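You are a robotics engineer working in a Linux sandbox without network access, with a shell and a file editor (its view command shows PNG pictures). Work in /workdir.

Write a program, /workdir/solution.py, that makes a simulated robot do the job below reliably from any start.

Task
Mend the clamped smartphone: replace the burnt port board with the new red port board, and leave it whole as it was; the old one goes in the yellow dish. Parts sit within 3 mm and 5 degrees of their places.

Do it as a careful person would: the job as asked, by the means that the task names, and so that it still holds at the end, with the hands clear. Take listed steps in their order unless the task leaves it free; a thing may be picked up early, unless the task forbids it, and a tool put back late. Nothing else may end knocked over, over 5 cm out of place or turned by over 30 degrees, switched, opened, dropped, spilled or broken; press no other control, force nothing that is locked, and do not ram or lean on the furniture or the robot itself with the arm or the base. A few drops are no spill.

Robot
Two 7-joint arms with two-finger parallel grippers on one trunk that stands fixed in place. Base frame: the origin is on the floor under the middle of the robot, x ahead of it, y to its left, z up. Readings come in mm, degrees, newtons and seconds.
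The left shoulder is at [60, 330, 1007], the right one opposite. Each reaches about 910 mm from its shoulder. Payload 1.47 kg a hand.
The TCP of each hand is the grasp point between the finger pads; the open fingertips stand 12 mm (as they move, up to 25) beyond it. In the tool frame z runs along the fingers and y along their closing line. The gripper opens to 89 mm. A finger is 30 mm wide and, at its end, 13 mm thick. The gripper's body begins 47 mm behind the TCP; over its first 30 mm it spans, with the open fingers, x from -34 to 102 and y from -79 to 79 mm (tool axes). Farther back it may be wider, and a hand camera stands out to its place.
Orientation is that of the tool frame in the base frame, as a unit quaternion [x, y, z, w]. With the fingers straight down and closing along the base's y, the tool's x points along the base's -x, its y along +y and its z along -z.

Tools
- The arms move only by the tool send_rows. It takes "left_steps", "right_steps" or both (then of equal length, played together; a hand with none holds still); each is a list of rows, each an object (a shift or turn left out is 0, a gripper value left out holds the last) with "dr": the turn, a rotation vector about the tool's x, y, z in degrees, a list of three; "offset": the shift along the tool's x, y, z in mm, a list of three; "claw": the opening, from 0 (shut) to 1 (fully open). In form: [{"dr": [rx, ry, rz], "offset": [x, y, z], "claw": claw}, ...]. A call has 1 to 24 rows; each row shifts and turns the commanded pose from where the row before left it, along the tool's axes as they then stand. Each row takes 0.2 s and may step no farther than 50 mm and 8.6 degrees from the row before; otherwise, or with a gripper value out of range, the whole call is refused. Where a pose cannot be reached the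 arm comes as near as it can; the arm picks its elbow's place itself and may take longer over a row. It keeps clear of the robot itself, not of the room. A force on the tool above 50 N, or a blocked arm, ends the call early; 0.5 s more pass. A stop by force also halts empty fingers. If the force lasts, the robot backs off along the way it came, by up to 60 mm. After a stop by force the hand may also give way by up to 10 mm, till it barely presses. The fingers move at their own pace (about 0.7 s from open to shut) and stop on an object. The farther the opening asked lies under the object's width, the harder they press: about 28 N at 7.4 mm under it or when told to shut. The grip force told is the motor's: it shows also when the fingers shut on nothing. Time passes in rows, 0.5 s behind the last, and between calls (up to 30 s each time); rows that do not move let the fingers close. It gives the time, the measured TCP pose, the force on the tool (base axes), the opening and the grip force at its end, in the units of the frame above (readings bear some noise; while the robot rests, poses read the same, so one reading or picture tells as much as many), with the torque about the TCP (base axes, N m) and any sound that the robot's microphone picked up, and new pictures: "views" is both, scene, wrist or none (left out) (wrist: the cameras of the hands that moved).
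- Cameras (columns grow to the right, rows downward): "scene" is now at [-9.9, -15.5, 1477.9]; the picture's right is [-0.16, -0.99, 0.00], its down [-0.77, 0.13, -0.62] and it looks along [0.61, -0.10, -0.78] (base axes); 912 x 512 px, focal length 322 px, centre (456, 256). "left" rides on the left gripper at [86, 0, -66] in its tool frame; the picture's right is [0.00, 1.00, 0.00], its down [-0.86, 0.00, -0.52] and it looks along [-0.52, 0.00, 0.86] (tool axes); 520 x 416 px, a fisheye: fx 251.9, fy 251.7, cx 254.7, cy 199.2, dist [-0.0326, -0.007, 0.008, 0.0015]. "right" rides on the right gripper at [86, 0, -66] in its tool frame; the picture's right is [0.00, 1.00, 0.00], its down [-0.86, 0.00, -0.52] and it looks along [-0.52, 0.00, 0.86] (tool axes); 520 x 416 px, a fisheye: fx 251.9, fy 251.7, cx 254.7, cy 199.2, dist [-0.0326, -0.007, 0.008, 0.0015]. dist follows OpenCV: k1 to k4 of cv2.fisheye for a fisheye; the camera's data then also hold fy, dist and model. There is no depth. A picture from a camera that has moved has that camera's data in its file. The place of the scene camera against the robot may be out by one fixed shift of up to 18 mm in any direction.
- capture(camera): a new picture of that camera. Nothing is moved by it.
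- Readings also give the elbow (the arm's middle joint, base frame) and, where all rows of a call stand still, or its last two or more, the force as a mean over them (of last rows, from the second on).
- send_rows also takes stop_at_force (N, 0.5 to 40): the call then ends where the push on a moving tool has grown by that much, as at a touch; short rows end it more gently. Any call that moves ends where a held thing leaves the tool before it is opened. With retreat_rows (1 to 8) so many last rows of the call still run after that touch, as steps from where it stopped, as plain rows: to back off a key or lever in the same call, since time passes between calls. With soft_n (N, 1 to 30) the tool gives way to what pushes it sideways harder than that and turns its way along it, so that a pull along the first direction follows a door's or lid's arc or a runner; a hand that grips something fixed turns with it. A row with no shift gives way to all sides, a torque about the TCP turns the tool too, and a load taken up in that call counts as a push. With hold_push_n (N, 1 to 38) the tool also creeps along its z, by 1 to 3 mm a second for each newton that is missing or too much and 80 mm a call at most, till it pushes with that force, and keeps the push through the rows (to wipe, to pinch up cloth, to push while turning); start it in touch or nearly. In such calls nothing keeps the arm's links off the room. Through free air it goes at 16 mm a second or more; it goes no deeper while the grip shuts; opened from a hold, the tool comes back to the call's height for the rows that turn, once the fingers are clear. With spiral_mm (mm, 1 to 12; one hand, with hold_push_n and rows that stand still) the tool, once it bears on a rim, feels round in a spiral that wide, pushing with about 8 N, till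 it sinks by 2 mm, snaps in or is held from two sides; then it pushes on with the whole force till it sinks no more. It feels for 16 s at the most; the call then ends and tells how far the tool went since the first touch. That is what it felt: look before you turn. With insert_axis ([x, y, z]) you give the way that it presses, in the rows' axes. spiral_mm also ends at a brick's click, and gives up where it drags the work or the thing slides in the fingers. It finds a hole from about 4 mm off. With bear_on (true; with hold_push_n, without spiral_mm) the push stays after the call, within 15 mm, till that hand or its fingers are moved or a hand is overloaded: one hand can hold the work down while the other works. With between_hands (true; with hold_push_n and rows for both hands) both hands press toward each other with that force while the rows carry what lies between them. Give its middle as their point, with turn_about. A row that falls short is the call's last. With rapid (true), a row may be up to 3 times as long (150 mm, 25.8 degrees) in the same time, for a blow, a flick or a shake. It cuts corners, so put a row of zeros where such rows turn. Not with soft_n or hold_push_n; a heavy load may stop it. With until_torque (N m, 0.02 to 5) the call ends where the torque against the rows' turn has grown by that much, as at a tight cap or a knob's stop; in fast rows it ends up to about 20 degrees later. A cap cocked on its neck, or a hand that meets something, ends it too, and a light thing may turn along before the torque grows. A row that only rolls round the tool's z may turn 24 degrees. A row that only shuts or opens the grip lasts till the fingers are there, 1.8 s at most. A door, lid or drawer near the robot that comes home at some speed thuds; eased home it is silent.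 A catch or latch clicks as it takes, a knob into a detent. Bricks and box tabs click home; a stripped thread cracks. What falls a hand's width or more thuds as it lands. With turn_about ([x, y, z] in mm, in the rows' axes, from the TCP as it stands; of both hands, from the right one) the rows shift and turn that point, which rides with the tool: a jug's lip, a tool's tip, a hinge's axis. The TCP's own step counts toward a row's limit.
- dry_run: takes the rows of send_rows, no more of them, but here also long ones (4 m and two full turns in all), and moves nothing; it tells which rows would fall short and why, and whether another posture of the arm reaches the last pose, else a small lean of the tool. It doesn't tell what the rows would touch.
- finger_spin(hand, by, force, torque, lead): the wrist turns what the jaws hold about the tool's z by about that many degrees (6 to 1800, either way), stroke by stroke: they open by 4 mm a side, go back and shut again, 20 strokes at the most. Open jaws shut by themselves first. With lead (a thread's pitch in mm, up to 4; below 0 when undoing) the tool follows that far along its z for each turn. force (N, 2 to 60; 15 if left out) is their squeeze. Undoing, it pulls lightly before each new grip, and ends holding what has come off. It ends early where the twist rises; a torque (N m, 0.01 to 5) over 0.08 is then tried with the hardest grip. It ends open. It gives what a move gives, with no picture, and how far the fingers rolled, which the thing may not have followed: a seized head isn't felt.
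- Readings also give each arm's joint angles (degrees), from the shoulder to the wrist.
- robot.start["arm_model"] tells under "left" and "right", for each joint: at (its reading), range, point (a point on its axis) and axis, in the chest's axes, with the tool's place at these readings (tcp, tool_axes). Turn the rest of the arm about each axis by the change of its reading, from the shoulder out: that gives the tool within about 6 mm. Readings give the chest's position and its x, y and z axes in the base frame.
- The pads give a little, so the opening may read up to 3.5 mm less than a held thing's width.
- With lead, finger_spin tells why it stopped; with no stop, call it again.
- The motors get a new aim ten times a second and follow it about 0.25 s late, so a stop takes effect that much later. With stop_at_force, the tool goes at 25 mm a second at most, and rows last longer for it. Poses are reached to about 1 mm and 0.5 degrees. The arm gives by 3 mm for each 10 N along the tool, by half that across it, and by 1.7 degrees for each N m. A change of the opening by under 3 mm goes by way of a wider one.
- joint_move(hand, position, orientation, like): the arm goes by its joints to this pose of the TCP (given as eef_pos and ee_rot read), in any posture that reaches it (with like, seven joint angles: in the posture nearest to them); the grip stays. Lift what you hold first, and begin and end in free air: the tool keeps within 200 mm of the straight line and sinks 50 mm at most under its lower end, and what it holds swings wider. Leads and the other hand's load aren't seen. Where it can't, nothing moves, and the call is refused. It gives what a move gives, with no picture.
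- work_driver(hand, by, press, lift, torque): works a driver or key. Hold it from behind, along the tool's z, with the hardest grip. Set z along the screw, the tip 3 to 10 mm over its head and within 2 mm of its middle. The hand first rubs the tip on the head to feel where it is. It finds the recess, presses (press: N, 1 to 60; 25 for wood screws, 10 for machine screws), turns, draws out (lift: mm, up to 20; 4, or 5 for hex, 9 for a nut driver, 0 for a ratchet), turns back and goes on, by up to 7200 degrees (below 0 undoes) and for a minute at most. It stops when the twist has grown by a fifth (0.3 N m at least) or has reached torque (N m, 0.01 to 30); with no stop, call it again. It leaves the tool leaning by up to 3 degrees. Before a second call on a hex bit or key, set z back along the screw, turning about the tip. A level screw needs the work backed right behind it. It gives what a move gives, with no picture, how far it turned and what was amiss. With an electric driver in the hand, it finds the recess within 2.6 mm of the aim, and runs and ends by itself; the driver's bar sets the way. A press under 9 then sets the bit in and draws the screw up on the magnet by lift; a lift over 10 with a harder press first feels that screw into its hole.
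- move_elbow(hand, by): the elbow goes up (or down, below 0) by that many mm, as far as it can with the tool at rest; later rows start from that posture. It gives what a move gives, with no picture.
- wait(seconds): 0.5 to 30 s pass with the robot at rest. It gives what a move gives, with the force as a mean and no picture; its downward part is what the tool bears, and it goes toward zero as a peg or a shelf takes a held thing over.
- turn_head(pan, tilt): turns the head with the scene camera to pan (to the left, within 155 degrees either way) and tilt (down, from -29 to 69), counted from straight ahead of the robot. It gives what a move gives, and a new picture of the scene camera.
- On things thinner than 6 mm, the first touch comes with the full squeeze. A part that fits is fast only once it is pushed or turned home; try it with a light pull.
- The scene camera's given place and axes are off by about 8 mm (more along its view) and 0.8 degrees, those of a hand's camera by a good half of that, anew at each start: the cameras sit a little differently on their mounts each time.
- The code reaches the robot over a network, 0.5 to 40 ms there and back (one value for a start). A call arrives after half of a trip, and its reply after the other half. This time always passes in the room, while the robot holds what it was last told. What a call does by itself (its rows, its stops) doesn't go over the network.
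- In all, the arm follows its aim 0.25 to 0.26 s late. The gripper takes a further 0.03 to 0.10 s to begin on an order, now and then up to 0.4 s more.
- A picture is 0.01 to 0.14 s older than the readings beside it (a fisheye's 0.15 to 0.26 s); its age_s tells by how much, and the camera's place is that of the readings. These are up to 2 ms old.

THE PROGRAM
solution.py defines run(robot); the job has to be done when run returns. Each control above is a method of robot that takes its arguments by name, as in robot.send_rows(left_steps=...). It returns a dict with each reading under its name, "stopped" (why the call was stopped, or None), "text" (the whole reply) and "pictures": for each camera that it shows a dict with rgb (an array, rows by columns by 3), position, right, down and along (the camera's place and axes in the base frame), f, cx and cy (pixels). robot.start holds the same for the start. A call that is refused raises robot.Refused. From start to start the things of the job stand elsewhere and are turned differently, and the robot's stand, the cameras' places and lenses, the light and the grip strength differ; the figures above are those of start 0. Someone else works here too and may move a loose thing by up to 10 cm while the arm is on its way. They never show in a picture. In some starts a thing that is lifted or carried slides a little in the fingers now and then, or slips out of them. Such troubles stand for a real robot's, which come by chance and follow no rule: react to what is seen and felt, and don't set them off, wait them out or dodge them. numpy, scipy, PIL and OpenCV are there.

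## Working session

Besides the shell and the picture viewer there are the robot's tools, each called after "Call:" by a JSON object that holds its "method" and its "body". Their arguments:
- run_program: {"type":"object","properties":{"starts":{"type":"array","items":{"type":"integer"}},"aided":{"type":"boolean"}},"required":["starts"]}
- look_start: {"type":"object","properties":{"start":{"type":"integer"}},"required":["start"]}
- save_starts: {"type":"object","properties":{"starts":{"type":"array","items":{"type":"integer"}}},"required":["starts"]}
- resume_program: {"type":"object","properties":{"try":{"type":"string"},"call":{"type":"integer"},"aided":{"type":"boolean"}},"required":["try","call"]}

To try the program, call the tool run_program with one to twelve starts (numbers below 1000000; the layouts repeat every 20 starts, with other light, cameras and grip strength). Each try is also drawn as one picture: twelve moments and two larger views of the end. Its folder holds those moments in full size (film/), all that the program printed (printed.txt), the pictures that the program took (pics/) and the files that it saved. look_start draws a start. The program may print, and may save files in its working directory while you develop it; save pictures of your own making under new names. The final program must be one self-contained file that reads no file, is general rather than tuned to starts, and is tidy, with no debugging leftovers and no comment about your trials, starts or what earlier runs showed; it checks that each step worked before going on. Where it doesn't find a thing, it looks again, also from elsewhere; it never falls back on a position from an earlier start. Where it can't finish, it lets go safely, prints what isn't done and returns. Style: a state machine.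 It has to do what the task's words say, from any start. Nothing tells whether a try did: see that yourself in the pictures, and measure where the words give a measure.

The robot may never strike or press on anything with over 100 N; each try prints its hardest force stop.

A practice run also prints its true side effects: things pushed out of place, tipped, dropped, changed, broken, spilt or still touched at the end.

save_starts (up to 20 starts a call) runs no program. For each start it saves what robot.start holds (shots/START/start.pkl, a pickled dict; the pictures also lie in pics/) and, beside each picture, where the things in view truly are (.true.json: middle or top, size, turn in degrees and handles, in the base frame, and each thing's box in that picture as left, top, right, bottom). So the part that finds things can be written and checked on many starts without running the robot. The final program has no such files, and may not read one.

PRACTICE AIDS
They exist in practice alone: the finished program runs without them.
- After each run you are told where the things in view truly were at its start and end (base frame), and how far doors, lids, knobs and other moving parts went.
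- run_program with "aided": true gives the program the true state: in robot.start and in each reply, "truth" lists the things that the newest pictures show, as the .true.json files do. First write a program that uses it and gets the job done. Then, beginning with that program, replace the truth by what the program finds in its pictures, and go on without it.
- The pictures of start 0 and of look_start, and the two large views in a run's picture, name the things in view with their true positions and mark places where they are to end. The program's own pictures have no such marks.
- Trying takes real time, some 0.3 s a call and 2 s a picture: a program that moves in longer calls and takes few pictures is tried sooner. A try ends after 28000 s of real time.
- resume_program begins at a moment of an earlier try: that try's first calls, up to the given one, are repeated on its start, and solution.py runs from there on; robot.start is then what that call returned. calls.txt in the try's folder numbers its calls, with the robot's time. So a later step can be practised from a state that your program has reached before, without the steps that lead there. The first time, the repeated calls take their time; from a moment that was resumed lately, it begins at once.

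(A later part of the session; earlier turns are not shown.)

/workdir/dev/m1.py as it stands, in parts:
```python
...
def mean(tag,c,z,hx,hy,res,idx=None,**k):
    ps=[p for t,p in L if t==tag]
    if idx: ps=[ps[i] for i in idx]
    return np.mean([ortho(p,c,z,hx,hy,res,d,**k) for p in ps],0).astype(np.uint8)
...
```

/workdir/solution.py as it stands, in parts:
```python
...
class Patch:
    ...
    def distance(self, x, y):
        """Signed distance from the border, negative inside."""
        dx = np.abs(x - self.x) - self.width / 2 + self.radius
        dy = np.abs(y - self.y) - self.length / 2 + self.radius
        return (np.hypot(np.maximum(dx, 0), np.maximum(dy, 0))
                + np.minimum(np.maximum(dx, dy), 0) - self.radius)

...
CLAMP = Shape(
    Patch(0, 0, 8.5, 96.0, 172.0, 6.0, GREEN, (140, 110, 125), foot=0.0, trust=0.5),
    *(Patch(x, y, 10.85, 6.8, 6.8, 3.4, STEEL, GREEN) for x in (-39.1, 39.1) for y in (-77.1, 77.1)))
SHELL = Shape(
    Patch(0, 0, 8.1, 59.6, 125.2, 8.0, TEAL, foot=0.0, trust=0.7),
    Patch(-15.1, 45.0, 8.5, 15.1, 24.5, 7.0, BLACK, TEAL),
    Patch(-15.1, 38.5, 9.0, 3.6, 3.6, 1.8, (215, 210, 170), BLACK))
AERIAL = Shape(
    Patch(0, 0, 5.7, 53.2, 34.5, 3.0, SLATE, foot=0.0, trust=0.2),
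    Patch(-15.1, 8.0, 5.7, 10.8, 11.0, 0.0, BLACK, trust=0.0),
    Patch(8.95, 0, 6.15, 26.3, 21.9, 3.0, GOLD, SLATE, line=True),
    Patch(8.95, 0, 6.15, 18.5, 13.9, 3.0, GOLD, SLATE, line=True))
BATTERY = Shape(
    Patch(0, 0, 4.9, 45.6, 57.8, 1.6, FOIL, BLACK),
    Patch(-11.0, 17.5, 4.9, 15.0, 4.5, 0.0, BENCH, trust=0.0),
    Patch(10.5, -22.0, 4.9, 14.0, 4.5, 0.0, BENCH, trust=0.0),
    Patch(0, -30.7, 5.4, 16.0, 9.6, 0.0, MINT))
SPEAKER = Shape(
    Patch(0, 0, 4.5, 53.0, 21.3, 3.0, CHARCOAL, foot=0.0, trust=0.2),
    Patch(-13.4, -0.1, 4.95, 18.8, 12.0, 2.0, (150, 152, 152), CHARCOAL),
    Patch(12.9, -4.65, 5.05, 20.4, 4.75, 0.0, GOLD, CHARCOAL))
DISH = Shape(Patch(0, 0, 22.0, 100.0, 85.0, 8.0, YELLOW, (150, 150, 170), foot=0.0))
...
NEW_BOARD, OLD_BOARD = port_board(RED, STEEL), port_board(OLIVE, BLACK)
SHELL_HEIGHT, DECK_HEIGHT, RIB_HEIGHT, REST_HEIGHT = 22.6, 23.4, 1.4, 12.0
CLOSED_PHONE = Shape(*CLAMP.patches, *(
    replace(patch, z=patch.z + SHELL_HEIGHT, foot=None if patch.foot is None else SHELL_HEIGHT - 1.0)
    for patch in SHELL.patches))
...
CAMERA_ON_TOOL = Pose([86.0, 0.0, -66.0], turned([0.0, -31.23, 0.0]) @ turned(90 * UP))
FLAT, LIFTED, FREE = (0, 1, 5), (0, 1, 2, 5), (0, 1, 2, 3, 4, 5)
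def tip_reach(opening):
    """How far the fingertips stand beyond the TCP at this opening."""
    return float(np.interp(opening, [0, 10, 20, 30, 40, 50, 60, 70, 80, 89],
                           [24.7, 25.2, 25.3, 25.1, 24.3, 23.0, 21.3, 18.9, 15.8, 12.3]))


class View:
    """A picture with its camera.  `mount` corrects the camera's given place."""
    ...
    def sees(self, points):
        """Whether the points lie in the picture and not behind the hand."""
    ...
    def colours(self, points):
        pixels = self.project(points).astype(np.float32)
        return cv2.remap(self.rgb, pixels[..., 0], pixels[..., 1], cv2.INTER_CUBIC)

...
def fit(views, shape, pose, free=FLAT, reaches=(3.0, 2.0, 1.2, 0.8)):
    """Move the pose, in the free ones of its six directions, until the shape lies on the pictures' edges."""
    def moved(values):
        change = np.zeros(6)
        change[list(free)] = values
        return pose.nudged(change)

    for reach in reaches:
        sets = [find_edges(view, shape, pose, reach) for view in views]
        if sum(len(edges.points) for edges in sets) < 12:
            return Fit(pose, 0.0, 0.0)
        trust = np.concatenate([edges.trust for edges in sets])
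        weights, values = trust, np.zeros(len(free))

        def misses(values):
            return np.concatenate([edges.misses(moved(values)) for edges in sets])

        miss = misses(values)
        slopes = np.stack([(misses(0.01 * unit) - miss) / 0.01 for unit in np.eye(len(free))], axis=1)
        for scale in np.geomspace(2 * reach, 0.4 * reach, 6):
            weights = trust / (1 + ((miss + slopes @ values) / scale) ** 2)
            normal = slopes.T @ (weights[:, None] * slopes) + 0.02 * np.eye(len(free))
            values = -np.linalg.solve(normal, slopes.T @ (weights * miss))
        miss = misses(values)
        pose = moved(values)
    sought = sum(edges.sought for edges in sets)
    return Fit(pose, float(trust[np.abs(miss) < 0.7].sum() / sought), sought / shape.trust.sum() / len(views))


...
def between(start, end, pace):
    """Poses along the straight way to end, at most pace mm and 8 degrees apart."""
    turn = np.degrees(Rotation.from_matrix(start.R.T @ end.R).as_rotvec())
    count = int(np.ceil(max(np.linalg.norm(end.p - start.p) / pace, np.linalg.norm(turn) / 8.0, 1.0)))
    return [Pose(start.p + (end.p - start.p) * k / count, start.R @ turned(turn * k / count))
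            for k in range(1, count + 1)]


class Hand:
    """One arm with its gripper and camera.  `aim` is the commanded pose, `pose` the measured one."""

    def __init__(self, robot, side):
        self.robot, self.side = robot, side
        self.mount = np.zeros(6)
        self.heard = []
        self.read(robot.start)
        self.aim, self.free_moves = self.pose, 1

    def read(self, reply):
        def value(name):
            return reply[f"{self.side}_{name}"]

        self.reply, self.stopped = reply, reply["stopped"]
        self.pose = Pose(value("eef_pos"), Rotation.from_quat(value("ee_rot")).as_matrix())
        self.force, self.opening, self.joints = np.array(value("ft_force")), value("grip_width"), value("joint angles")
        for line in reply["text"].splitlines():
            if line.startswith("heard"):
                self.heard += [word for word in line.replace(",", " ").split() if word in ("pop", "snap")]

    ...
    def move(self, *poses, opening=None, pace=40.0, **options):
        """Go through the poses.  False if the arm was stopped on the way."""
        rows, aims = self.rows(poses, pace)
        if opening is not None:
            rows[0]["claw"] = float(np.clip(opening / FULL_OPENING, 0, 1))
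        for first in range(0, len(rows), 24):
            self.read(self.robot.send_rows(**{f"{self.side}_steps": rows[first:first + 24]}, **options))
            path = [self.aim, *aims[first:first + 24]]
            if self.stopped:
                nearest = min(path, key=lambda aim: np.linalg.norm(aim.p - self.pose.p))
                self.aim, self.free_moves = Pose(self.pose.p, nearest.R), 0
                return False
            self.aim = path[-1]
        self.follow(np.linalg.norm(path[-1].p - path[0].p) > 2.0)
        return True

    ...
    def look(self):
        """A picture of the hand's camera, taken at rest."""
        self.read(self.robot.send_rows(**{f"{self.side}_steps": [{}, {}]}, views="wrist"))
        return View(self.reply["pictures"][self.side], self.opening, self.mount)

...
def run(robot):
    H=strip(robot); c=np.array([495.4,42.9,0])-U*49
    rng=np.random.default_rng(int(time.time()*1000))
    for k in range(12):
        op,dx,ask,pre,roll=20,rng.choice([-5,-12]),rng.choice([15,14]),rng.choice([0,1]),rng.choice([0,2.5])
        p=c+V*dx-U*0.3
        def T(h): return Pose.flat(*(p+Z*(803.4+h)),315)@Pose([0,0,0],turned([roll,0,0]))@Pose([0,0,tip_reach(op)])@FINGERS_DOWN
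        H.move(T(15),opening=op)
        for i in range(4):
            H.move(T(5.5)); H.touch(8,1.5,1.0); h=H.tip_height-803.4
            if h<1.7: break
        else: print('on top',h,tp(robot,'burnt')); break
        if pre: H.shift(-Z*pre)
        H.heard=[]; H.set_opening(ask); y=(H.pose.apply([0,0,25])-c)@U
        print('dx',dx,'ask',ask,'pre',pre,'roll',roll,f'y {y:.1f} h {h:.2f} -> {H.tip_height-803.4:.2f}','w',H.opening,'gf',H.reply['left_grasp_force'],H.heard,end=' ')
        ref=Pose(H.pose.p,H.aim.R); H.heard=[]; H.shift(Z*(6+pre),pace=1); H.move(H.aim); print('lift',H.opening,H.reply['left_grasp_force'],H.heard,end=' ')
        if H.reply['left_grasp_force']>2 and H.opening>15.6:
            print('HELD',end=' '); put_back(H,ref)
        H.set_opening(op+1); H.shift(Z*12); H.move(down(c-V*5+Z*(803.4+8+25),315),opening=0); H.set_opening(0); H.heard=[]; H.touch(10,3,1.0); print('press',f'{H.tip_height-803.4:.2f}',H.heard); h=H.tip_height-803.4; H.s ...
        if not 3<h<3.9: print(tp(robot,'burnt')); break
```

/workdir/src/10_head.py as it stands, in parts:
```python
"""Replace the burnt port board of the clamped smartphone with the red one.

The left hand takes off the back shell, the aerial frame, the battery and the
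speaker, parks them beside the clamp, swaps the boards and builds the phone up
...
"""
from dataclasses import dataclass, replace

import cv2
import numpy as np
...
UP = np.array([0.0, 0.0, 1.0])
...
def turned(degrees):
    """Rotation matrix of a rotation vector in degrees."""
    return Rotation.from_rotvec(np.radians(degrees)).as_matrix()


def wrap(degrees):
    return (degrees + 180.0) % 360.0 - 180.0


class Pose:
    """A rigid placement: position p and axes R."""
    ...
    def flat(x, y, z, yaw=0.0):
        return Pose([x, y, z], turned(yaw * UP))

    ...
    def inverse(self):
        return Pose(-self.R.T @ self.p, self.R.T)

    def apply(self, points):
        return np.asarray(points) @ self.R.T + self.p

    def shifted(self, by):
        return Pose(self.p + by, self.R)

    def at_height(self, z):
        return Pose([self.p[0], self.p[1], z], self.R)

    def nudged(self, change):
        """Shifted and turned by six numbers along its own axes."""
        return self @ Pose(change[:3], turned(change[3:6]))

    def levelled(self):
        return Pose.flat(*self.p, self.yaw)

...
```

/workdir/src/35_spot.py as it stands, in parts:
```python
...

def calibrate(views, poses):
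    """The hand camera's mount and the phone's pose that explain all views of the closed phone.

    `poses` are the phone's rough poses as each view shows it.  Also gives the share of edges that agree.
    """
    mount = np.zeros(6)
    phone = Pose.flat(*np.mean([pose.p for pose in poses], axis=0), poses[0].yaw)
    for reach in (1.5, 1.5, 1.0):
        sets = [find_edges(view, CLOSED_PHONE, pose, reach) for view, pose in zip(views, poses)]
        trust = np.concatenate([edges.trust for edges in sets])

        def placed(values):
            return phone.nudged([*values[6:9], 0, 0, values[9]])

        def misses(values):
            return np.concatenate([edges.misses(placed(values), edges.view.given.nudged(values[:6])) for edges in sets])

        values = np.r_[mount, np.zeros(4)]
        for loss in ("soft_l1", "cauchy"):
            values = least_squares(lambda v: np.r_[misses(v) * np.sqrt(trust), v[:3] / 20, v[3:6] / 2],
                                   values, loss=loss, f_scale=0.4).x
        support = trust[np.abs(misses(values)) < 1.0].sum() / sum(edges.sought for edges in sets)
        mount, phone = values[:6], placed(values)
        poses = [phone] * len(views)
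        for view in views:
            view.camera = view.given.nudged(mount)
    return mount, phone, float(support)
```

```bash
cd /workdir; python3 - <<'EOF'
s=open('src/10_head.py').read()
s=s.replace("from dataclasses import dataclass, replace\n","from dataclasses import dataclass, replace\nfrom enum import Enum, auto\n")
s=s.replace('''    def levelled(self):''','''    def change_to(self, other):
        """The six numbers that nudge this pose onto the other."""
        step = self.inverse() @ other
        return np.r_[step.p, np.degrees(Rotation.from_matrix(step.R).as_rotvec())]

    def levelled(self):''')
open('src/10_head.py','w').write(s)

s=open('src/35_spot.py').read()
s=s.replace('def calibrate(views, poses):','def calibrate(views, poses, height):')
s=s.replace("""    `poses` are the phone's rough poses as each view shows it.  Also gives the share of edges that agree.""",
"""    `poses` are the phone's rough poses as each view shows it, `height` is the bench's.
    Also gives the share of edges that agree.""")
s=s.replace("phone = Pose.flat(*np.mean([pose.p for pose in poses], axis=0), poses[0].yaw)","phone = Pose.flat(*np.mean([pose.p[:2] for pose in poses], axis=0), height, poses[0].yaw)")
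s=s.replace("phone.nudged([*values[6:9], 0, 0, values[9]])","phone.nudged([*values[6:8], 0, 0, 0, values[8]])").replace("np.r_[mount, np.zeros(4)]","np.r_[mount, np.zeros(3)]")
open('src/35_spot.py','w').write(s)
EOF
cat > src/50_hand.py <<'EOF'
# ---------------------------------------------------------------- moving

FULL_OPENING = 89.0
FINGERS_DOWN = Pose([0, 0, 0], turned([180.0, 0, 0]))
SHOULDER = np.array([60.0, 330.0, 1007.0])
WRIST_BEHIND, WRIST_INWARD, WRIST_REACH = 247.0, 76.0, 622.0
EASY_POSTURE, EASY_HEADING = [60, 20, -35, 100, 15, 75, -115], 225.0


def pointing_down(point, heading):
    """The tool at the point with its fingers down and its x along the heading."""
    return Pose.flat(*point, heading) @ FINGERS_DOWN


def within_reach(pose):
    """The pose, leaned outward about the fingertips as far as the left arm needs to get there."""
    outward = (pose.p - SHOULDER) * [1, 1, 0]
    outward /= np.linalg.norm(outward)
    tips = pose.apply([0, 0, 25.0])
    for angle in range(0, 56):
        lean = turned(angle * np.cross(outward, UP))
        leaned = Pose(tips + lean @ (pose.p - tips), lean @ pose.R)
        wrist = leaned.apply([0, 0, -WRIST_BEHIND]) - WRIST_INWARD * lean @ outward
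        if np.linalg.norm(wrist - SHOULDER) <= WRIST_REACH:
            break
    return leaned


def between(start, end, pace):
    """Poses along the straight way to end, at most pace mm and 8 degrees apart."""
    turn = start.change_to(end)[3:]
    count = int(np.ceil(max(np.linalg.norm(end.p - start.p) / pace, np.linalg.norm(turn) / 8.0, 1.0)))
    return [Pose(start.p + (end.p - start.p) * k / count, start.R @ turned(turn * k / count))
            for k in range(1, count + 1)]


class Hand:
    """One arm with its gripper and camera.  `aim` is the commanded pose, `pose` the measured one."""

    def __init__(self, robot, side):
        self.robot, self.side = robot, side
        self.mount = np.zeros(6)
        self.heard = []
        self.read(robot.start)
        self.aim, self.free_moves = self.pose, 1

    def read(self, reply):
        def value(name):
            return reply[f"{self.side}_{name}"]

        self.reply = reply
        self.pose = Pose(value("eef_pos"), Rotation.from_quat(value("ee_rot")).as_matrix())
        self.force, self.joints = np.array(value("ft_force")), value("joint angles")
        self.opening, self.squeeze = value("grip_width"), value("grasp_force")
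        for line in reply["text"].splitlines():
            if line.startswith("heard"):
                self.heard += [word for word in line.replace(",", " ").split() if word in ("pop", "snap")]

    def send(self, rows, **options):
        self.read(self.robot.send_rows(**{f"{self.side}_steps": rows}, **options))

    @property
    def tips(self):
        return self.pose.apply([0, 0, tip_reach(self.opening)])

    def move(self, *poses, opening=None, pace=40.0, **options):
        """Go through the poses.  False if the arm was stopped on the way."""
        rows, aims = [], [self.aim]
        for pose in poses:
            for station in between(aims[-1], pose, pace):
                change = np.round(aims[-1].change_to(station), 1)
                rows.append({"offset": change[:3].tolist(), "dr": change[3:].tolist()})
                aims.append(aims[-1].nudged(change))
        if opening is not None:
            rows[0]["claw"] = min(opening / FULL_OPENING, 1.0)
        for first in range(0, len(rows), 24):
            self.send(rows[first:first + 24], **options)
            if self.reply["stopped"]:
                nearest = min(aims, key=lambda aim: np.linalg.norm(aim.change_to(self.pose)))
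                slight = np.linalg.norm(nearest.change_to(self.pose)[3:]) < 1.0
                self.aim, self.free_moves = Pose(self.pose.p, nearest.R if slight else self.pose.R), 0
                return False
        self.aim = aims[-1]
        if np.linalg.norm(self.force) < 2.5:
            self.follow(np.linalg.norm(aims[-1].p - aims[0].p) > 2.0)
        return True

    def follow(self, moved):
        """No reading tells the commanded pose: keep it close to the measured ones."""
        miss = self.aim.change_to(self.pose)
        if np.linalg.norm(miss[:3]) > 6.0 or np.linalg.norm(miss[3:]) > 2.0:
            self.aim, self.free_moves = self.pose, 1
        elif moved:
            self.free_moves += 1
            self.aim = self.aim.nudged(max(1.0 / self.free_moves, 0.15) * miss)

    def is_at(self, pose):
        return np.linalg.norm(self.pose.p - pose.p) < 6.0

    def shift(self, by, **options):
        return self.move(self.aim.shifted(by), **options)

    def feel(self, by, force=2.0, pace=1.0):
        """Shift slowly until the hand meets something.  False if it met nothing."""
        return not self.shift(by, pace=pace, stop_at_force=force)

    def settle(self, pose, sideways, height):
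        """Correct the aim until the arm rests within these tolerances of the pose, or bears on something."""
        for _ in range(12):
            miss = pose.p - self.pose.p
            if (np.hypot(*miss[:2]) <= sideways and abs(miss[2]) <= height) or self.force[2] > 2.5:
                return
            self.shift(0.7 * miss)

    def set_opening(self, opening):
        self.send([{"claw": min(opening / FULL_OPENING, 1.0)}])

    def way_to(self, pose, height):
        """Poses that lead up to the height, across and down to the pose, turning the way the wrist allows."""
        start, end = self.aim.at_height(max(self.aim.p[2], height)), pose.at_height(max(pose.p[2], height))
        roll = start.change_to(end)[5]
        limits = self.reply.get(f"{self.side} joints allow a turn about the tool's z of", [180, -180])
        if not min(limits) <= roll <= max(limits):
            roll -= 360 * np.sign(roll)
        halfway = Pose((start.p + end.p) / 2, start.R @ turned(roll / 2 * UP))
        way = [start, *([halfway] if abs(roll) > 150 else []), end, pose]
        return [b for a, b in zip([self.aim, *way], way) if np.linalg.norm(a.change_to(b)) > 0.2] or [pose]

    def unfold(self, pose):
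        """Go to a pose in free air by the joints, into a posture from which the whole bench is in reach."""
        self.read(self.robot.joint_move(hand=self.side, position=pose.p.tolist(), like=EASY_POSTURE,
                                        orientation=Rotation.from_matrix(pose.R).as_quat().tolist()))
        self.aim, self.free_moves = self.pose, 1

    def look(self):
        """A picture of the hand's camera, taken at rest."""
        self.send([{}, {}], views="wrist")
        return View(self.reply["pictures"][self.side], self.opening, self.mount)


EOF
cat > src/60_job.py <<'EOF'
# ---------------------------------------------------------------- the job

BENCH_GUESS = 780.0
RIGHT_HAND_ASIDE = np.array([300.0, -380.0, 1100.0])
PHONE_TOP = SHELL_HEIGHT + 8.1
CARRY_HEIGHT, LOOK_HEIGHT, SEARCH_HEIGHT = PHONE_TOP + 7.0, PHONE_TOP + 20.0, 210.0
DISH_FLOOR = 4.0
MOST_TRIES = 14


@dataclass(eq=False)
class Part:
    """A part of the phone and the way to hold it.

    `home` is its place along and over the clamp.  The hand holds it `width` wide at `hold_x`, with
    the tool's x turned by `heading` and the fingertips `tip_height` over its foot.
    """
    name: str
    shape: Shape
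    home: tuple
    size: tuple
    width: float
    tip_height: float
    heading: float = -90.0
    hold_x: float = 0.0
    squeeze: float = 10.0
    entry: float = 5.0
    pose: Pose = None
    seat: Pose = None

    def grip(self, pose):
        """The tool's pose that holds the part lying at this pose."""
        return pose @ pointing_down([self.hold_x, 0, self.tip_height + tip_reach(self.width)], self.heading)


class State(Enum):
    SURVEY = auto()
    FIND = auto()
    GRIP = auto()
    PARK = auto()
    DISCARD = auto()
    INSERT = auto()
    PRESS = auto()
    NEXT = auto()
    RETIRE = auto()
    END = auto()


class Stuck(Exception):
    """The job cannot go on."""


class Lost(Exception):
    """The held part has left the fingers."""


class Mender:
    """The state machine.  Each step brings one part to one goal: FIND sees where the part is,
    GRIP takes it, PARK, DISCARD or INSERT puts it down, and FIND checks the outcome."""

    def __init__(self, robot):
        self.robot, self.hand = robot, Hand(robot, "left")
        covers = [
            Part("back shell", SHELL, (0.0, SHELL_HEIGHT), (60, 126, 8.1), 60.0, 1.6, entry=10.0),
            Part("aerial frame", AERIAL, (41.1, DECK_HEIGHT), (53, 35, 6.1), 53.0, 1.4),
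            Part("battery", BATTERY, (-7.0, DECK_HEIGHT), (46, 72, 5.0), 46.0, 2.0),
            Part("speaker", SPEAKER, (-48.3, DECK_HEIGHT), (53, 21, 4.8), 53.0, 1.2)]
        self.old, self.new = (
            Part(name, shape, (-49.0, DECK_HEIGHT), (46, 17, 3.5), 16.5, 1.0, heading=0.0, hold_x=-5.0, squeeze=3.0)
            for name, shape in (("burnt port board", OLD_BOARD), ("red port board", NEW_BOARD)))
        self.parts = [*covers, self.old, self.new]
        self.steps = [*((part, State.PARK) for part in covers), (self.old, State.DISCARD),
                      *((part, State.INSERT) for part in [self.new, *covers[::-1]])]
        self.phone = self.dish = self.free_bench = None
        self.hold = None
        self.blocked = []
        self.tries = 0

    def run(self):
        handlers = {State.SURVEY: self.survey, State.FIND: self.find, State.GRIP: self.grip,
                    State.PARK: self.park, State.DISCARD: self.discard, State.INSERT: self.insert,
                    State.PRESS: self.press, State.NEXT: self.next_step, State.RETIRE: self.retire}
        state = State.SURVEY
        while state is not State.END:
            try:
                state = handlers[state]()
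            except Lost:
                print(f"The {self.part.name} left the fingers.")
                self.let_go()
                state = State.FIND
            except (Stuck, self.robot.Refused) as trouble:
                print(f"Giving up: {trouble}")
                state = State.END if state is State.RETIRE else State.RETIRE
        for part, goal in self.steps:
            print(f"Not done: {goal.name.lower()} the {part.name}.")
        if not self.steps:
            print("The phone is mended and the burnt board lies in the dish.")

    @property
    def part(self):
        return self.steps[0][0]

    @property
    def goal(self):
        return self.steps[0][1]

    @property
    def bench(self):
        return self.phone.p[2]

    # ------------------------------------------------------------ states

    def survey(self):
        """Find the phone, feel its height, calibrate the hand's camera on it and map the free bench."""
        right = Hand(self.robot, "right")
        right.move(Pose(RIGHT_HAND_ASIDE, right.aim.R))
        self.phone = self.search_phone()
        views, poses = self.view_phone()

        self.travel(self.phone @ pointing_down([0, -15, PHONE_TOP + 15 + tip_reach(0)], -90), opening=0.0)
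        self.hand.set_opening(0.0)
        if not self.hand.feel(-35 * UP, pace=1.5):
            raise Stuck("the phone is not where it was seen")
        height = self.hand.tips[2] - PHONE_TOP
        self.hand.mount, self.phone, support = calibrate(views, poses, height)
        if support < 0.6:
            raise Stuck("the pictures of the phone do not agree")
        for part in self.parts[:-1]:
            part.pose = self.phone @ Pose([0, *part.home])
        self.free_bench = self.map_bench()
        return State.FIND

    def find(self):
        """See where the part is, and choose what is left to do with it."""
        part = self.part
        self.tries += 1
        if self.tries > MOST_TRIES:
            raise Stuck(f"too many tries with the {part.name}")
        if self.goal is State.DISCARD:
            self.dish = self.search_dish()
        part.pose = self.locate(part)
        if self.goal is State.PARK and self.is_parked(part):
            return State.NEXT
        if self.goal is State.DISCARD and self.is_in_dish(part):
            return State.NEXT
        if self.goal is State.INSERT and self.is_near(part.pose, part.seat, 1.5, 2.5):
            return State.PRESS
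        return State.GRIP

    def grip(self):
        """Take the part and lift it."""
        part, hand = self.part, self.hand
        in_pocket = part in (self.old, self.new) and self.is_on_phone(part.pose)
        opening = part.width + (3.5 if in_pocket else 7.0)
        wanted = part.grip(part.pose)
        target = within_reach(wanted)
        down = wanted.R[:, 2]
        self.travel(target.shifted(-(part.size[2] + 6.0) * down), opening=opening)
        if not hand.is_at(target.shifted(-(part.size[2] + 6.0) * down)):
            return State.FIND

        seen = fit([hand.look()], part.shape, part.pose)
        if seen.support < 0.6:
            return State.FIND
        part.pose = seen.pose
        if part.seat is None:
            part.seat = seen.pose
            self.new.seat = self.old.seat
        target = within_reach(part.grip(part.pose))
        if not (self.lower_onto_ribs(target) if in_pocket else self.lower_beside(target)):
            return State.FIND

        hand.set_opening(part.width - (1.5 if in_pocket else part.squeeze))
        self.hold = hand.pose.inverse() @ part.pose
        self.carry(hand.aim.shifted(-part.entry * down), pace=2.0)
        return State.PARK if self.goal is State.INSERT and not self.is_held_well() else self.goal

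    def lower_beside(self, target):
        """Bring the open fingers down on both sides of the part."""
        hand = self.hand
        hand.move(target.shifted(3.0 * UP), pace=1.5, stop_at_force=2.5)
        if hand.reply["stopped"] or hand.feel(target.p - hand.aim.p, force=2.5):
            return (hand.pose.p - target.p)[2] < 1.0
        hand.settle(target, 1.0, 0.25)
        return (hand.pose.p - target.p)[2] < 1.0

    def lower_onto_ribs(self, target):
        """Rest the fingertips on the pocket's ribs: from there the pads just catch the board."""
        hand = self.hand
        above = target.shifted(4.5 * UP - 0.3 * self.phone.R[:, 1])
        for _ in range(5):
            hand.move(above, pace=3.0)
            hand.feel(-8 * UP, force=1.5)
            if hand.tips[2] < self.part.pose.p[2] + 1.8:
                hand.shift(-1.0 * UP)
                return True
        return False

    def park(self):
        """Lay the part on a free spot of the bench."""
        part, hand = self.part, self.hand
        for _ in range(4):
            spot = self.free_spot(part)
            self.carry_over(spot.shifted(14 * UP))
            hand.feel(-20 * UP, pace=2.0)
            self.check_hold()
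            if (hand.pose @ self.hold).p[2] < self.bench + 2.5:
                break
            self.blocked.append(spot)
        self.let_go()
        return State.FIND

    def discard(self):
        """Lay the burnt board on the floor of the dish."""
        hand = self.hand
        for _ in range(3):
            outward = Pose.flat(*self.dish.p, np.degrees(np.arctan2(*(self.dish.p - SHOULDER)[1::-1])))
            low = within_reach(self.part.grip(outward.shifted(DISH_FLOOR * UP)))
            self.carry(*hand.way_to(low.shifted(CARRY_HEIGHT * UP), low.p[2] + CARRY_HEIGHT))
            dish = self.sight_dish(hand.look(), self.dish.p, 130.0)
            if dish is None or self.is_near(dish, self.dish, 6.0, 360.0):
                break
            self.dish = dish
        if dish is None:
            return State.PARK
        hand.feel(-(CARRY_HEIGHT + 5) * UP, force=1.5, pace=2.0)
        self.let_go()
        self.part.pose = self.part.pose.levelled().at_height(self.bench + DISH_FLOOR)
        return State.FIND

    def insert(self):
        """Touch the part down on its seat, again and again round the measured place, until it goes in."""
        part, hand = self.part, self.hand
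        self.carry_over(part.seat.shifted((part.entry + 5.0) * UP))
        for radius in (0.0, 0.0, 0.5, 0.5, 1.0):
            self.measure_hold()
            if not self.is_held_well():
                return State.PARK
            for turn in range(0, 360, 90):
                target = part.seat.shifted(radius * turned(turn * UP)[:, 0]) @ self.hold.inverse()
                self.carry(target.shifted(part.entry * UP), pace=3.0)
                hand.heard.clear()
                hand.feel(-(part.entry + 4.0) * UP)
                self.check_hold()
                sunk = hand.pose.p[2] - target.p[2] < 0.7
                if self.is_fast() or (sunk and (part is self.new or radius > 0)):
                    self.let_go()
                    return State.FIND
            self.carry(target.shifted((part.entry + 5.0) * UP), pace=3.0)
        return State.PARK

    def press(self):
        """Push the part home with the shut fingertips, and feel that it lies as deep as it should."""
        part, hand = self.part, self.hand
        for force, along in ((3.0, 0.0), (7.0, 0.0), (7.0, 0.2), (7.0, -0.2), (12.0, 0.0)):
            place = np.multiply(part.size[:2], np.argmax(part.size[:2]) == np.arange(2)) * along
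            above = part.seat @ pointing_down([*place, part.size[2] + 5.0 + tip_reach(0)], part.heading)
            if hand.opening > 5.0:
                self.travel(above.shifted(5 * UP), opening=0.0)
                hand.set_opening(0.0)
            hand.move(above, pace=5.0)
            hand.feel(-12 * UP, force=force)
            proud = hand.tips[2] - part.seat.p[2] - part.size[2]
            hand.shift(6 * UP, pace=3.0)
            if self.is_fast() and proud < 0.8:
                return State.NEXT
        self.travel(part.grip(part.pose).shifted(20 * UP), opening=part.width + 7.0)
        return State.GRIP

    def next_step(self):
        del self.steps[0]
        self.tries = 0
        self.hand.heard.clear()
        return State.FIND if self.steps else State.RETIRE

    def retire(self):
        """Put down whatever is still held, and take the hand clear."""
        if self.hold is not None:
            self.hand.feel(-80 * UP, pace=3.0)
            self.let_go()
        if self.phone is not None:
            self.hand.move(self.hand.aim.at_height(self.bench + SEARCH_HEIGHT))
            self.travel(self.phone @ pointing_down([0, 0, SEARCH_HEIGHT], -90), opening=FULL_OPENING)
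        return State.END

    # ------------------------------------------------------------ moving and holding

    def travel(self, pose, opening=None):
        """Take the empty hand to the pose, over everything on the bench."""
        hand = self.hand
        height = self.bench + CARRY_HEIGHT + tip_reach(0)
        if np.linalg.norm(hand.aim.change_to(pose)[[0, 1, 5]]) < 6.0:
            height = -np.inf
        elif hand.aim.p[2] < height - 1.0:
            hand.move(hand.aim.at_height(height), pace=25.0)
        hand.move(*hand.way_to(pose, height), opening=opening, pace=30.0)
        if not hand.is_at(pose):
            rest = self.phone @ pointing_down([0, 0, SEARCH_HEIGHT], -90)
            hand.move(*hand.way_to(rest, rest.p[2]))
            hand.unfold(rest)
            hand.move(*hand.way_to(pose, self.bench + CARRY_HEIGHT + tip_reach(0)), opening=opening, pace=30.0)

    def check_hold(self):
        if self.hand.squeeze < 1.2 or abs(self.hand.opening - self.part.width) > 1.2 + 0.05 * self.part.width:
            raise Lost

    def carry(self, *poses, pace=20.0):
        self.hand.move(*poses, pace=pace)
        self.check_hold()

    def carry_over(self, pose):
        """Bring the held part to the pose, just over everything on the bench."""
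        tool = pose @ self.hold.inverse()
        self.carry(*self.hand.way_to(tool, tool.p[2] + self.bench + CARRY_HEIGHT - pose.p[2]))

    def let_go(self):
        """Open the fingers a little, note where the part should be, and draw back."""
        hand, part = self.hand, self.part
        part.pose, self.hold = hand.pose @ self.hold, None
        hand.set_opening(max(part.width, hand.opening) + 6.0)
        hand.shift(12 * UP, pace=6.0)

    def measure_hold(self):
        """See how the part sits in the fingers now."""
        view = self.hand.look()
        self.check_hold()
        seen = fit([view], self.part.shape, view.tool @ self.hold)
        if seen.support > 0.6:
            self.hold = view.tool.inverse() @ seen.pose

    def is_held_well(self):
        """Whether the hand can take the part into its seat the way it holds it."""
        miss = self.part.grip(self.hold).change_to(Pose([0, 0, 0]))
        return -0.7 < miss[2] < 0.5 and np.linalg.norm(miss[3:5]) < 4.0

    def is_fast(self):
        return self.hand.heard[-1:] == ["snap"]

    # ------------------------------------------------------------ judging places

    @staticmethod
    def is_near(pose, other, distance, angle):
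        return np.hypot(*(pose.p - other.p)[:2]) < distance and abs(wrap(pose.yaw - other.yaw)) < angle

    def is_on_phone(self, pose):
        return pose.p[2] > self.bench + DECK_HEIGHT - 3.0 and CLAMP.patches[0].distance(
            *self.phone.inverse().apply(pose.p)[:2]) < 0

    def is_parked(self, part):
        return part.pose.p[2] < self.bench + 2.0 and part.pose.tilt < 3.0

    def is_in_dish(self, part):
        place = self.dish.inverse().apply(part.pose.p)
        return DISH.patches[0].distance(*place[:2]) < -10.0 and place[2] < DISH_FLOOR + 6.0

    def free_spot(self, part):
        """The nearest place beside the clamp with room for the part and the fingers."""
        free, points = self.free_bench
        free = free.copy()
        others = [(other.pose, other.size) for other in self.parts if other is not part and other.pose is not None]
        for pose, size in others + [(spot, (50, 50)) for spot in self.blocked]:
            local = pose.inverse().apply(points)
            free &= np.any(np.abs(local[..., :2]) > np.divide(size[:2], 2) + 3.0, axis=-1)
        fingers = np.abs(turned(part.heading * UP)[:2, 1])
        room = np.add(part.size[:2], 12.0) + 44.0 * fingers + (70.0 * fingers if part.size[1] > 100 else 0)
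        grain = np.linalg.norm(points[0, 1] - points[0, 0])
        kernel = np.ones(tuple((room[::-1] / grain).astype(int) | 1), np.uint8)
        fits = cv2.erode(free.astype(np.uint8), kernel, borderValue=0) > 0
        if not fits.any():
            raise Stuck(f"there is no room to lay down the {part.name}")
        wish = self.phone.apply([-210.0, 40.0, 0] if part.size[1] > 100 else [-100.0, part.home[0] * 1.3, 0])
        places = points[fits]
        return Pose(places[np.linalg.norm(places - wish, axis=1).argmin()], self.phone.R)

    # ------------------------------------------------------------ looking

    def look_down(self, point, height, heading, slant=(0.0, 0.0)):
        """A picture taken from that high over the point; slant turns the line of sight about it."""
        axes = Pose.flat(*point, heading) @ Pose([0, 0, 0], turned([*slant, 0.0]))
        camera = axes @ Pose([0, 0, height], FINGERS_DOWN.R @ turned(90 * UP))
        self.travel(within_reach(camera @ CAMERA_ON_TOOL.inverse()), opening=FULL_OPENING)
        return self.hand.look()

    def look_beside(self, pose, heading, back, height=LOOK_HEIGHT):
        """A picture with the open fingers pointing down, back mm behind the place and that high over the bench."""
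        point = [*pose.p[:2], self.bench + height + tip_reach(FULL_OPENING)]
        tool = pointing_down(point, pose.yaw + heading) @ Pose([-back, 0, 0])
        self.travel(within_reach(tool), opening=FULL_OPENING)
        return self.hand.look()

    def search_phone(self):
        """The phone's rough pose: likely places in the scene pictures, checked with the hand's camera."""
        pictures = self.robot.start["pictures"]
        for pan in (0, -30, 30, None):
            scene = View(pictures["scene"])
            for _, guess in spot(scene, CLOSED_PHONE, np.array([560.0, 50.0, BENCH_GUESS]), 330.0, 5.0, count=3):
                self.phone = guess
                over = within_reach(pointing_down(guess.p + (SEARCH_HEIGHT + 30) * UP, EASY_HEADING))
                self.hand.move(*self.hand.way_to(over, over.p[2]))
                self.hand.unfold(over)
                view = self.look_down(guess.p, 320.0, EASY_HEADING)
                poses = [pose for _, pose in spot(view, CLOSED_PHONE, guess.p, 90.0, 4.0, count=2)]
                poses += [pose @ Pose.flat(0, 0, 0, 180) for pose in poses]
                best = max((fit([view], CLOSED_PHONE, pose, LIFTED, (10, 7, 4, 3, 2)) for pose in poses),
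                           key=lambda seen: seen.support)
                if best.support > 0.6:
                    return best.pose
            if pan is not None:
                self.hand.move(self.hand.aim.at_height(1100.0), pointing_down([350.0, 380.0, 1100.0], EASY_HEADING))
                pictures = self.robot.turn_head(pan=pan, tilt=52)["pictures"]
        self.phone = None
        raise Stuck("the phone was not found")

    def view_phone(self):
        """Close pictures of the closed phone from several sides, and its pose as each of them shows it."""
        top, heading = self.phone.p + PHONE_TOP * UP, self.phone.yaw - 90
        views = [self.look_down(top, 175.0, heading, slant) for slant in ((0, 0), (22, 0), (-22, 0))]
        views += [self.look_beside(self.phone, *stand, LOOK_HEIGHT + 15) for stand in ((0, 70), (-90, 70), (-90, 15))]
        poses = []
        for view in views:
            yaws = np.arange(-6, 7, 3) + self.phone.yaw
            pose = spot(view, CLOSED_PHONE, self.phone.p, 25.0, 3.0, yaws, count=1)[0][1]
            pose = fit([view], CLOSED_PHONE, pose, LIFTED, (8, 5, 3, 2)).pose
            poses.append(fit([view], CLOSED_PHONE, pose, FREE, (3, 2, 1)).pose)
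        return views, poses

    def map_bench(self):
        """Where the bench is bare on the phone's left: a mask and its points, in rows along the phone."""
        view = self.look_down(self.phone.apply([-150.0, 0, 0]), 280.0, self.phone.yaw - 90)
        across, along = np.meshgrid(np.arange(-330.0, -48.0, 2.0), np.arange(-120.0, 170.0, 2.0))
        points = self.phone.apply(np.stack([across, along, 0 * across], -1))
        picture = np.log(cv2.GaussianBlur(view.colours(points), (0, 0), 1.2).clip(0) + 10)
        picture -= np.median(picture, axis=(0, 1))
        tint = np.ptp(picture, axis=-1)
        edge = np.hypot(*np.gradient(picture.mean(-1)))
        return view.sees(points) & (tint < 0.2) & (edge < 0.06), points

    def overviews(self, near):
        """Pictures from above, first of the place near, then all round the phone."""
        places = self.phone.apply([[x, y, 0] for x in (-170.0, 0.0, 130.0, 230.0) for y in (-30.0, 120.0)])
        for place in [near, *sorted(places, key=lambda place: np.linalg.norm(place - near))]:
            place = np.array([*place[:2], self.bench])
            yield place, self.look_down(place, SEARCH_HEIGHT, self.phone.yaw - 45)

    def sight_dish(self, view, near, half):
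        for score, pose in spot(view, DISH, np.array([*near[:2], self.bench]), half, 3.0, range(0, 180, 10), count=2):
            seen = fit([view], DISH, pose, FLAT, (6, 4, 2))
            if score > 0.55 and seen.support > 0.3:
                return seen.pose
        return None

    def search_dish(self):
        for place, view in self.overviews(self.phone.apply([200.0, 0, 0]) if self.dish is None else self.dish.p):
            dish = self.sight_dish(view, place, 150.0)
            if dish is not None:
                return dish
        raise Stuck("the yellow dish was not found")

    def candidates(self, view, part, place, half):
        """Poses, the likeliest first, at which one picture may show the part, at any height it can lie at."""
        grain = 2.5 if part.shape.radius > 50 else 1.5
        fits = [fit([view], part.shape, pose, LIFTED, (4, 3, 2, 1))
                for height in (0.0, REST_HEIGHT, DECK_HEIGHT)
                for _, pose in spot(view, part.shape, np.array([*place[:2], self.bench + height]), half, grain)]
        fits = sorted((seen for seen in fits if seen.support > 0.5 and seen.in_view > 0.5),
                      key=lambda seen: -seen.support)
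        poses = []
        for seen in fits:
            if not any(self.is_near(seen.pose, pose, 8.0, 20.0) for pose in poses):
                poses.append(seen.pose)
        return poses[:3]

    def inspect(self, part, guess):
        """The part's pose from two close pictures, or None if it does not lie near the guess."""
        views = [self.look_beside(guess, part.heading, 75.0)]
        seen = fit(views, part.shape, guess, LIFTED, (4, 3, 2, 1))
        if seen.support < 0.75:
            poses = self.candidates(views[0], part, guess.p, 45.0)
            if not poses:
                return None
            seen = fit(views, part.shape, poses[0], LIFTED, (2, 1))
        views.append(self.look_beside(seen.pose, part.heading, 0.0))
        seen = fit(views, part.shape, seen.pose, LIFTED)
        seen = fit(views, part.shape, seen.pose, FREE, (2, 1.2, 0.8))
        if seen.support < 0.65:
            return None
        levels = self.bench + np.array([0.0, DISH_FLOOR, REST_HEIGHT, part.home[1]])
        level = levels[np.abs(levels - seen.pose.p[2]).argmin()]
        if seen.pose.tilt > 3.5:
            return seen.pose
        height = level if abs(level - seen.pose.p[2]) < 0.8 else seen.pose.p[2]
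        return fit(views, part.shape, seen.pose.levelled().at_height(height), FLAT, (1.2, 0.8)).pose

    def locate(self, part):
        """The part's pose: where it was last seen, or else wherever a search finds it."""
        pose = None if part.pose is None else self.inspect(part, part.pose.levelled())
        if pose is not None:
            return pose
        for place, view in self.overviews(self.phone.apply([110.0, 0, 0]) if part.pose is None else part.pose.p):
            for guess in self.candidates(view, part, place, 130.0):
                pose = self.inspect(part, guess)
                if pose is not None:
                    return pose
        raise Stuck(f"the {part.name} was not found")


def run(robot):
    Mender(robot).run()
EOF
cat > dev/trace.py <<'EOF'


# ---- development tracing (not part of the final file)
import sys as _sys, time as _time
np.set_printoptions(precision=2,suppress=True,linewidth=200)
_M=[None]
def _fp(p):
    if p is None: return 'None'
    m=_M[0]
    if m.phone is not None: p=m.phone.inverse()@p
    return f'({p.p[0]:.1f},{p.p[1]:.1f},{p.p[2]:.1f};{p.yaw:.1f}'+(f' t{p.tilt:.1f})' if p.tilt>0.05 else ')')
def _say(*a): print(f'[{_M[0].hand.reply["time_s"]:.0f}]',*a,flush=True)
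def _wrap(cls,name,after):
    f=getattr(cls,name)
    def g(self,*a,**k):
        r=f(self,*a,**k); after(self,r,*a,**k); return r
    setattr(cls,name,g)
_wrap(Mender,'__init__',lambda s,r,*a:_M.__setitem__(0,s))
for _n in ('survey','find','grip','park','discard','insert','press'):
    _wrap(Mender,_n,lambda s,r,n=_n:_say(n.upper(),s.part.name,'->',r.name,_fp(s.part.pose),s.hand.heard or '',('q %s'%np.round(s.hand.joints[:2])) if n in('find','survey') else ''))
_fit=fit; _NPIC=[0]
_NAMES={id(v):k for k,v in globals().items() if isinstance(v,Shape)}
def fit(views,shape,pose,free=FLAT,reaches=(3.0,2.0,1.2,0.8)):
    r=_fit(views,shape,pose,free,reaches); who=_sys._getframe(1).f_code.co_name
    if who in('inspect','grip','measure_hold','sight_dish','sight'): _say('   fit',who,_NAMES[id(shape)],len(views),len(free),_fp(r.pose),f's{r.support:.2f} v{r.in_view:.2f}','pic',_NPIC[0])
    return r
_cal=calibrate
def calibrate(*a):
    r=_cal(*a); print('calibrate',r[0],r[1].p,round(r[1].yaw,2),round(r[2],2)); return r
_wrap(Mender,'candidates',lambda s,r,*a:_say('   candidates',[_fp(p) for p in r]))
_wrap(Mender,'search_phone',lambda s,r:_say('phone',r.p,r.yaw))
_wrap(Hand,'unfold',lambda s,r,*a:_say('   unfold',s.joints))
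def _felt(s,r,by,force=2.0,pace=1.0):
    m=_M[0]; t=m.phone.inverse().apply(s.tips)
    _say('   feel',_sys._getframe(2).f_code.co_name,force,r,'tips',t,'part',_fp(s.pose@m.hold) if m.hold is not None else '','w',s.opening,s.heard or '')
_wrap(Hand,'feel',_felt)
def _gripped(s,r,op):
    m=_M[0]
    if _sys._getframe(2).f_code.co_name=='grip': _say('   close',op,'w',s.opening,'gf',s.squeeze,'tip',round(s.tips[2]-m.part.pose.p[2],2),'fz',s.force[2],s.heard or '')
_wrap(Hand,'set_opening',_gripped)
_calls=[0]
def _read(s,r,reply):
    if _M[0] is None: return
    st=reply['stopped'] or ''
    if st and 'force on the tool changed' not in st: _say('   STOP',st[:110],'f',s.force,'w',s.opening)
    for l in reply['text'].splitlines():
        if l.startswith('heard') and not set(l.replace(',',' ').split()[1:])<={'pop','snap'}: _say('   ',l)
    if reply.get('pictures'): _NPIC[0]+=1
    for t in reply.get('truth',[]):
        if 'centre' in t and any(k in t['name'] for k in ('shell','aerial','pouch','speaker','port board','dish','rest')):
            o=_T.get(t['name']); n=(np.array(t['centre']),t.get('yaw',0),t.get('tilt',0))
            if o is None or np.linalg.norm(o[0]-n[0])>2.5 or abs(o[1]-n[1])>2 or abs(o[2]-n[2])>2:
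                _T[t['name']]=n; m=_M[0]
                if o is not None and m.phone is not None: _say('      TRUE',t['name'],m.phone.inverse().apply(n[0]).round(),round(wrap(n[1]-m.phone.yaw)),n[2])
_T={}
_wrap(Hand,'read',_read)
EOF
cat > dev/mk.sh <<'EOF'
#!/bin/bash
cd /workdir; cat src/[1-6]*.py "$@" > solution.py; python3 -m py_compile solution.py
EOF
dev/mk.sh dev/trace.py
```

```text
(no output)
```

Call:
{"method": "run_program", "body": {"starts": [0], "aided": true}}

```text
start 0: the program ran to its end; ended at 547 s after 419 calls; force stops 0; side effects: none; picture: runs/022_start0/film.png
truly, at the start (base frame, mm): red port board middle [578.0, -41.0, 794.0], turned -26.0 degrees; back shell middle [495.0, 43.0, 807.0], turned -45.0 degrees; yellow dish top [651.0, -134.0, 784.0], turned -45.0 degrees; felt cleaning pad middle [587.0, 220.0, 788.0]; board rest middle [578.0, -41.0, 786.0], turned -26.0 degrees; white parts tray middle [693.0, 128.0, 790.0], turned -45.0 degrees; yellow dish middle [651.0, -134.0, 791.0], turned -45.0 degrees; steel tweezers middle [768.0, 81.0, 784.0], turned 50.0 degrees; tweezer leg middle [756.0, 71.0, 784.0], turned to -0.0 degrees (shut 0.0, open 4.0)
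truly, at the end (base frame, mm): red port board middle [578.0, -41.0, 794.0], turned -26.0 degrees; speaker module middle [317.0, 132.0, 782.0], turned -45.0 degrees; pouch battery middle [368.0, 68.0, 783.0], turned -45.0 degrees; aerial frame middle [506.0, 209.0, 783.0], turned -45.0 degrees; back shell middle [398.0, 191.0, 784.0], turned -45.0 degrees; burnt port board middle [428.0, 119.0, 782.0], turned -42.0 degrees; yellow dish top [651.0, -134.0, 784.0], turned -45.0 degrees; board rest middle [578.0, -41.0, 786.0], turned -26.0 degrees; felt cleaning pad middle [587.0, 220.0, 788.0]; white parts tray middle [693.0, 128.0, 790.0], turned -45.0 degrees; yellow dish middle [651.0, -134.0, 791.0], turned -45.0 degrees; charging board middle [845.0, -59.0, 788.0], turned -37.0 degrees; red scrap tray middle [799.0, 262.0, 800.0], turned -45.0 degrees; fitted battery middle [877.0, -16.0, 788.0], turned -37.0 degrees; open phone middle [884.0, -7.0, 787.0], turned -37.0 degrees
truly, parts that move: tweezer leg turns from 0 (shut) to 4 (open) degrees: -0 at the start, -0 to -0 on the way, -0 at the end
ort board left the fingers.
[482]    fit sight_dish DISH 1 3 (234.9,-14.3,0.0;179.8) s0.95 v1.00 pic 79
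[486]    fit inspect OLD_BOARD 1 4 (-100.7,5.6,-0.7;1.9) s1.00 v1.00 pic 80
[488]    fit inspect OLD_BOARD 2 4 (-100.7,5.7,-0.3;1.8) s0.99 v1.00 pic 81
[488]    fit inspect OLD_BOARD 2 6 (-100.7,5.7,-0.3;1.8 t0.1) s0.99 v1.00 pic 81
[488]    fit inspect OLD_BOARD 2 3 (-100.6,5.7,0.0;1.8) s1.00 v1.00 pic 81
[488] FIND burnt port board -> GRIP (-100.6,5.7,0.0;1.8) ['pop'] q [33.  3.]
[490]    fit grip OLD_BOARD 1 3 (-100.6,5.6,0.0;1.7) s0.94 v1.00 pic 82
[493]    feel lower_beside 2.5 False tips [-104.66    6.03    1.08] part  w 23.6 ['pop']
[495]    close 13.5 w 13.7 gf 0.1 tip 2.57 fz 2.4 ['pop']
The burnt port board left the fingers.
[502]    fit sight_dish DISH 1 3 (235.0,-14.5,0.0;179.9) s0.99 v1.00 pic 83
[507]    fit inspect OLD_BOARD 1 4 (-101.4,6.0,-0.7;2.1) s1.00 v1.00 pic 84
[509]    fit inspect OLD_BOARD 2 4 (-101.3,5.9,-0.4;2.1) s0.90 v1.00 pic 85
[509]    fit inspect OLD_BOARD 2 6 (-101.3,5.9,-0.4;2.1 t0.3) s0.90 v1.00 pic 85
[509]    fit inspect OLD_BOARD 2 3 (-101.2,5.9,0.0;2.1) s0.89 v1.00 pic 85
[509] FIND burnt port board -> GRIP (-101.2,5.9,0.0;2.1) ['pop'] q [28.  3.]
[510]    fit grip OLD_BOARD 1 3 (-100.9,6.0,0.0;1.8) s0.97 v1.00 pic 86
[513]    feel lower_beside 2.5 False tips [-105.9     5.75    0.36] part  w 23.0 ['pop']
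[521]    close 13.5 w 13.3 gf 0.0 tip 2.77 fz 2.8 ['pop']
The burnt port board left the fingers.
[528]    fit sight_dish DISH 1 3 (235.0,-14.4,0.0;179.9) s0.98 v1.00 pic 87
[532]    fit inspect OLD_BOARD 1 4 (-101.2,6.4,-0.3;1.9) s1.00 v1.00 pic 88
[534]    fit inspect OLD_BOARD 2 4 (-101.2,6.4,-0.6;2.0) s0.90 v1.00 pic 89
[534]    fit inspect OLD_BOARD 2 6 (-101.3,6.5,-0.6;2.0 t1.3) s0.90 v1.00 pic 89
[534]    fit inspect OLD_BOARD 2 3 (-101.1,6.4,0.0;2.0) s0.90 v1.00 pic 89
[534] FIND burnt port board -> GRIP (-101.1,6.4,0.0;2.0) ['pop'] q [23.  3.]
[536]    fit grip OLD_BOARD 1 3 (-100.8,6.7,0.0;2.1) s0.98 v1.00 pic 90
[539]    feel lower_beside 2.5 False tips [-105.06    5.96    1.17] part  w 23.4 ['pop']
[540]       TRUE burnt port board [-101.    7.    2.] 3 0
[540]    close 13.5 w 13.8 gf 0.1 tip 2.77 fz 3.4 ['pop']
The burnt port board left the fingers.
Giving up: too many tries with the burnt port board
Not done: discard the burnt port board.
Not done: insert the red port board.
Not done: insert the speaker.
Not done: insert the battery.
Not done: insert the aerial frame.
Not done: insert the back shell.
```

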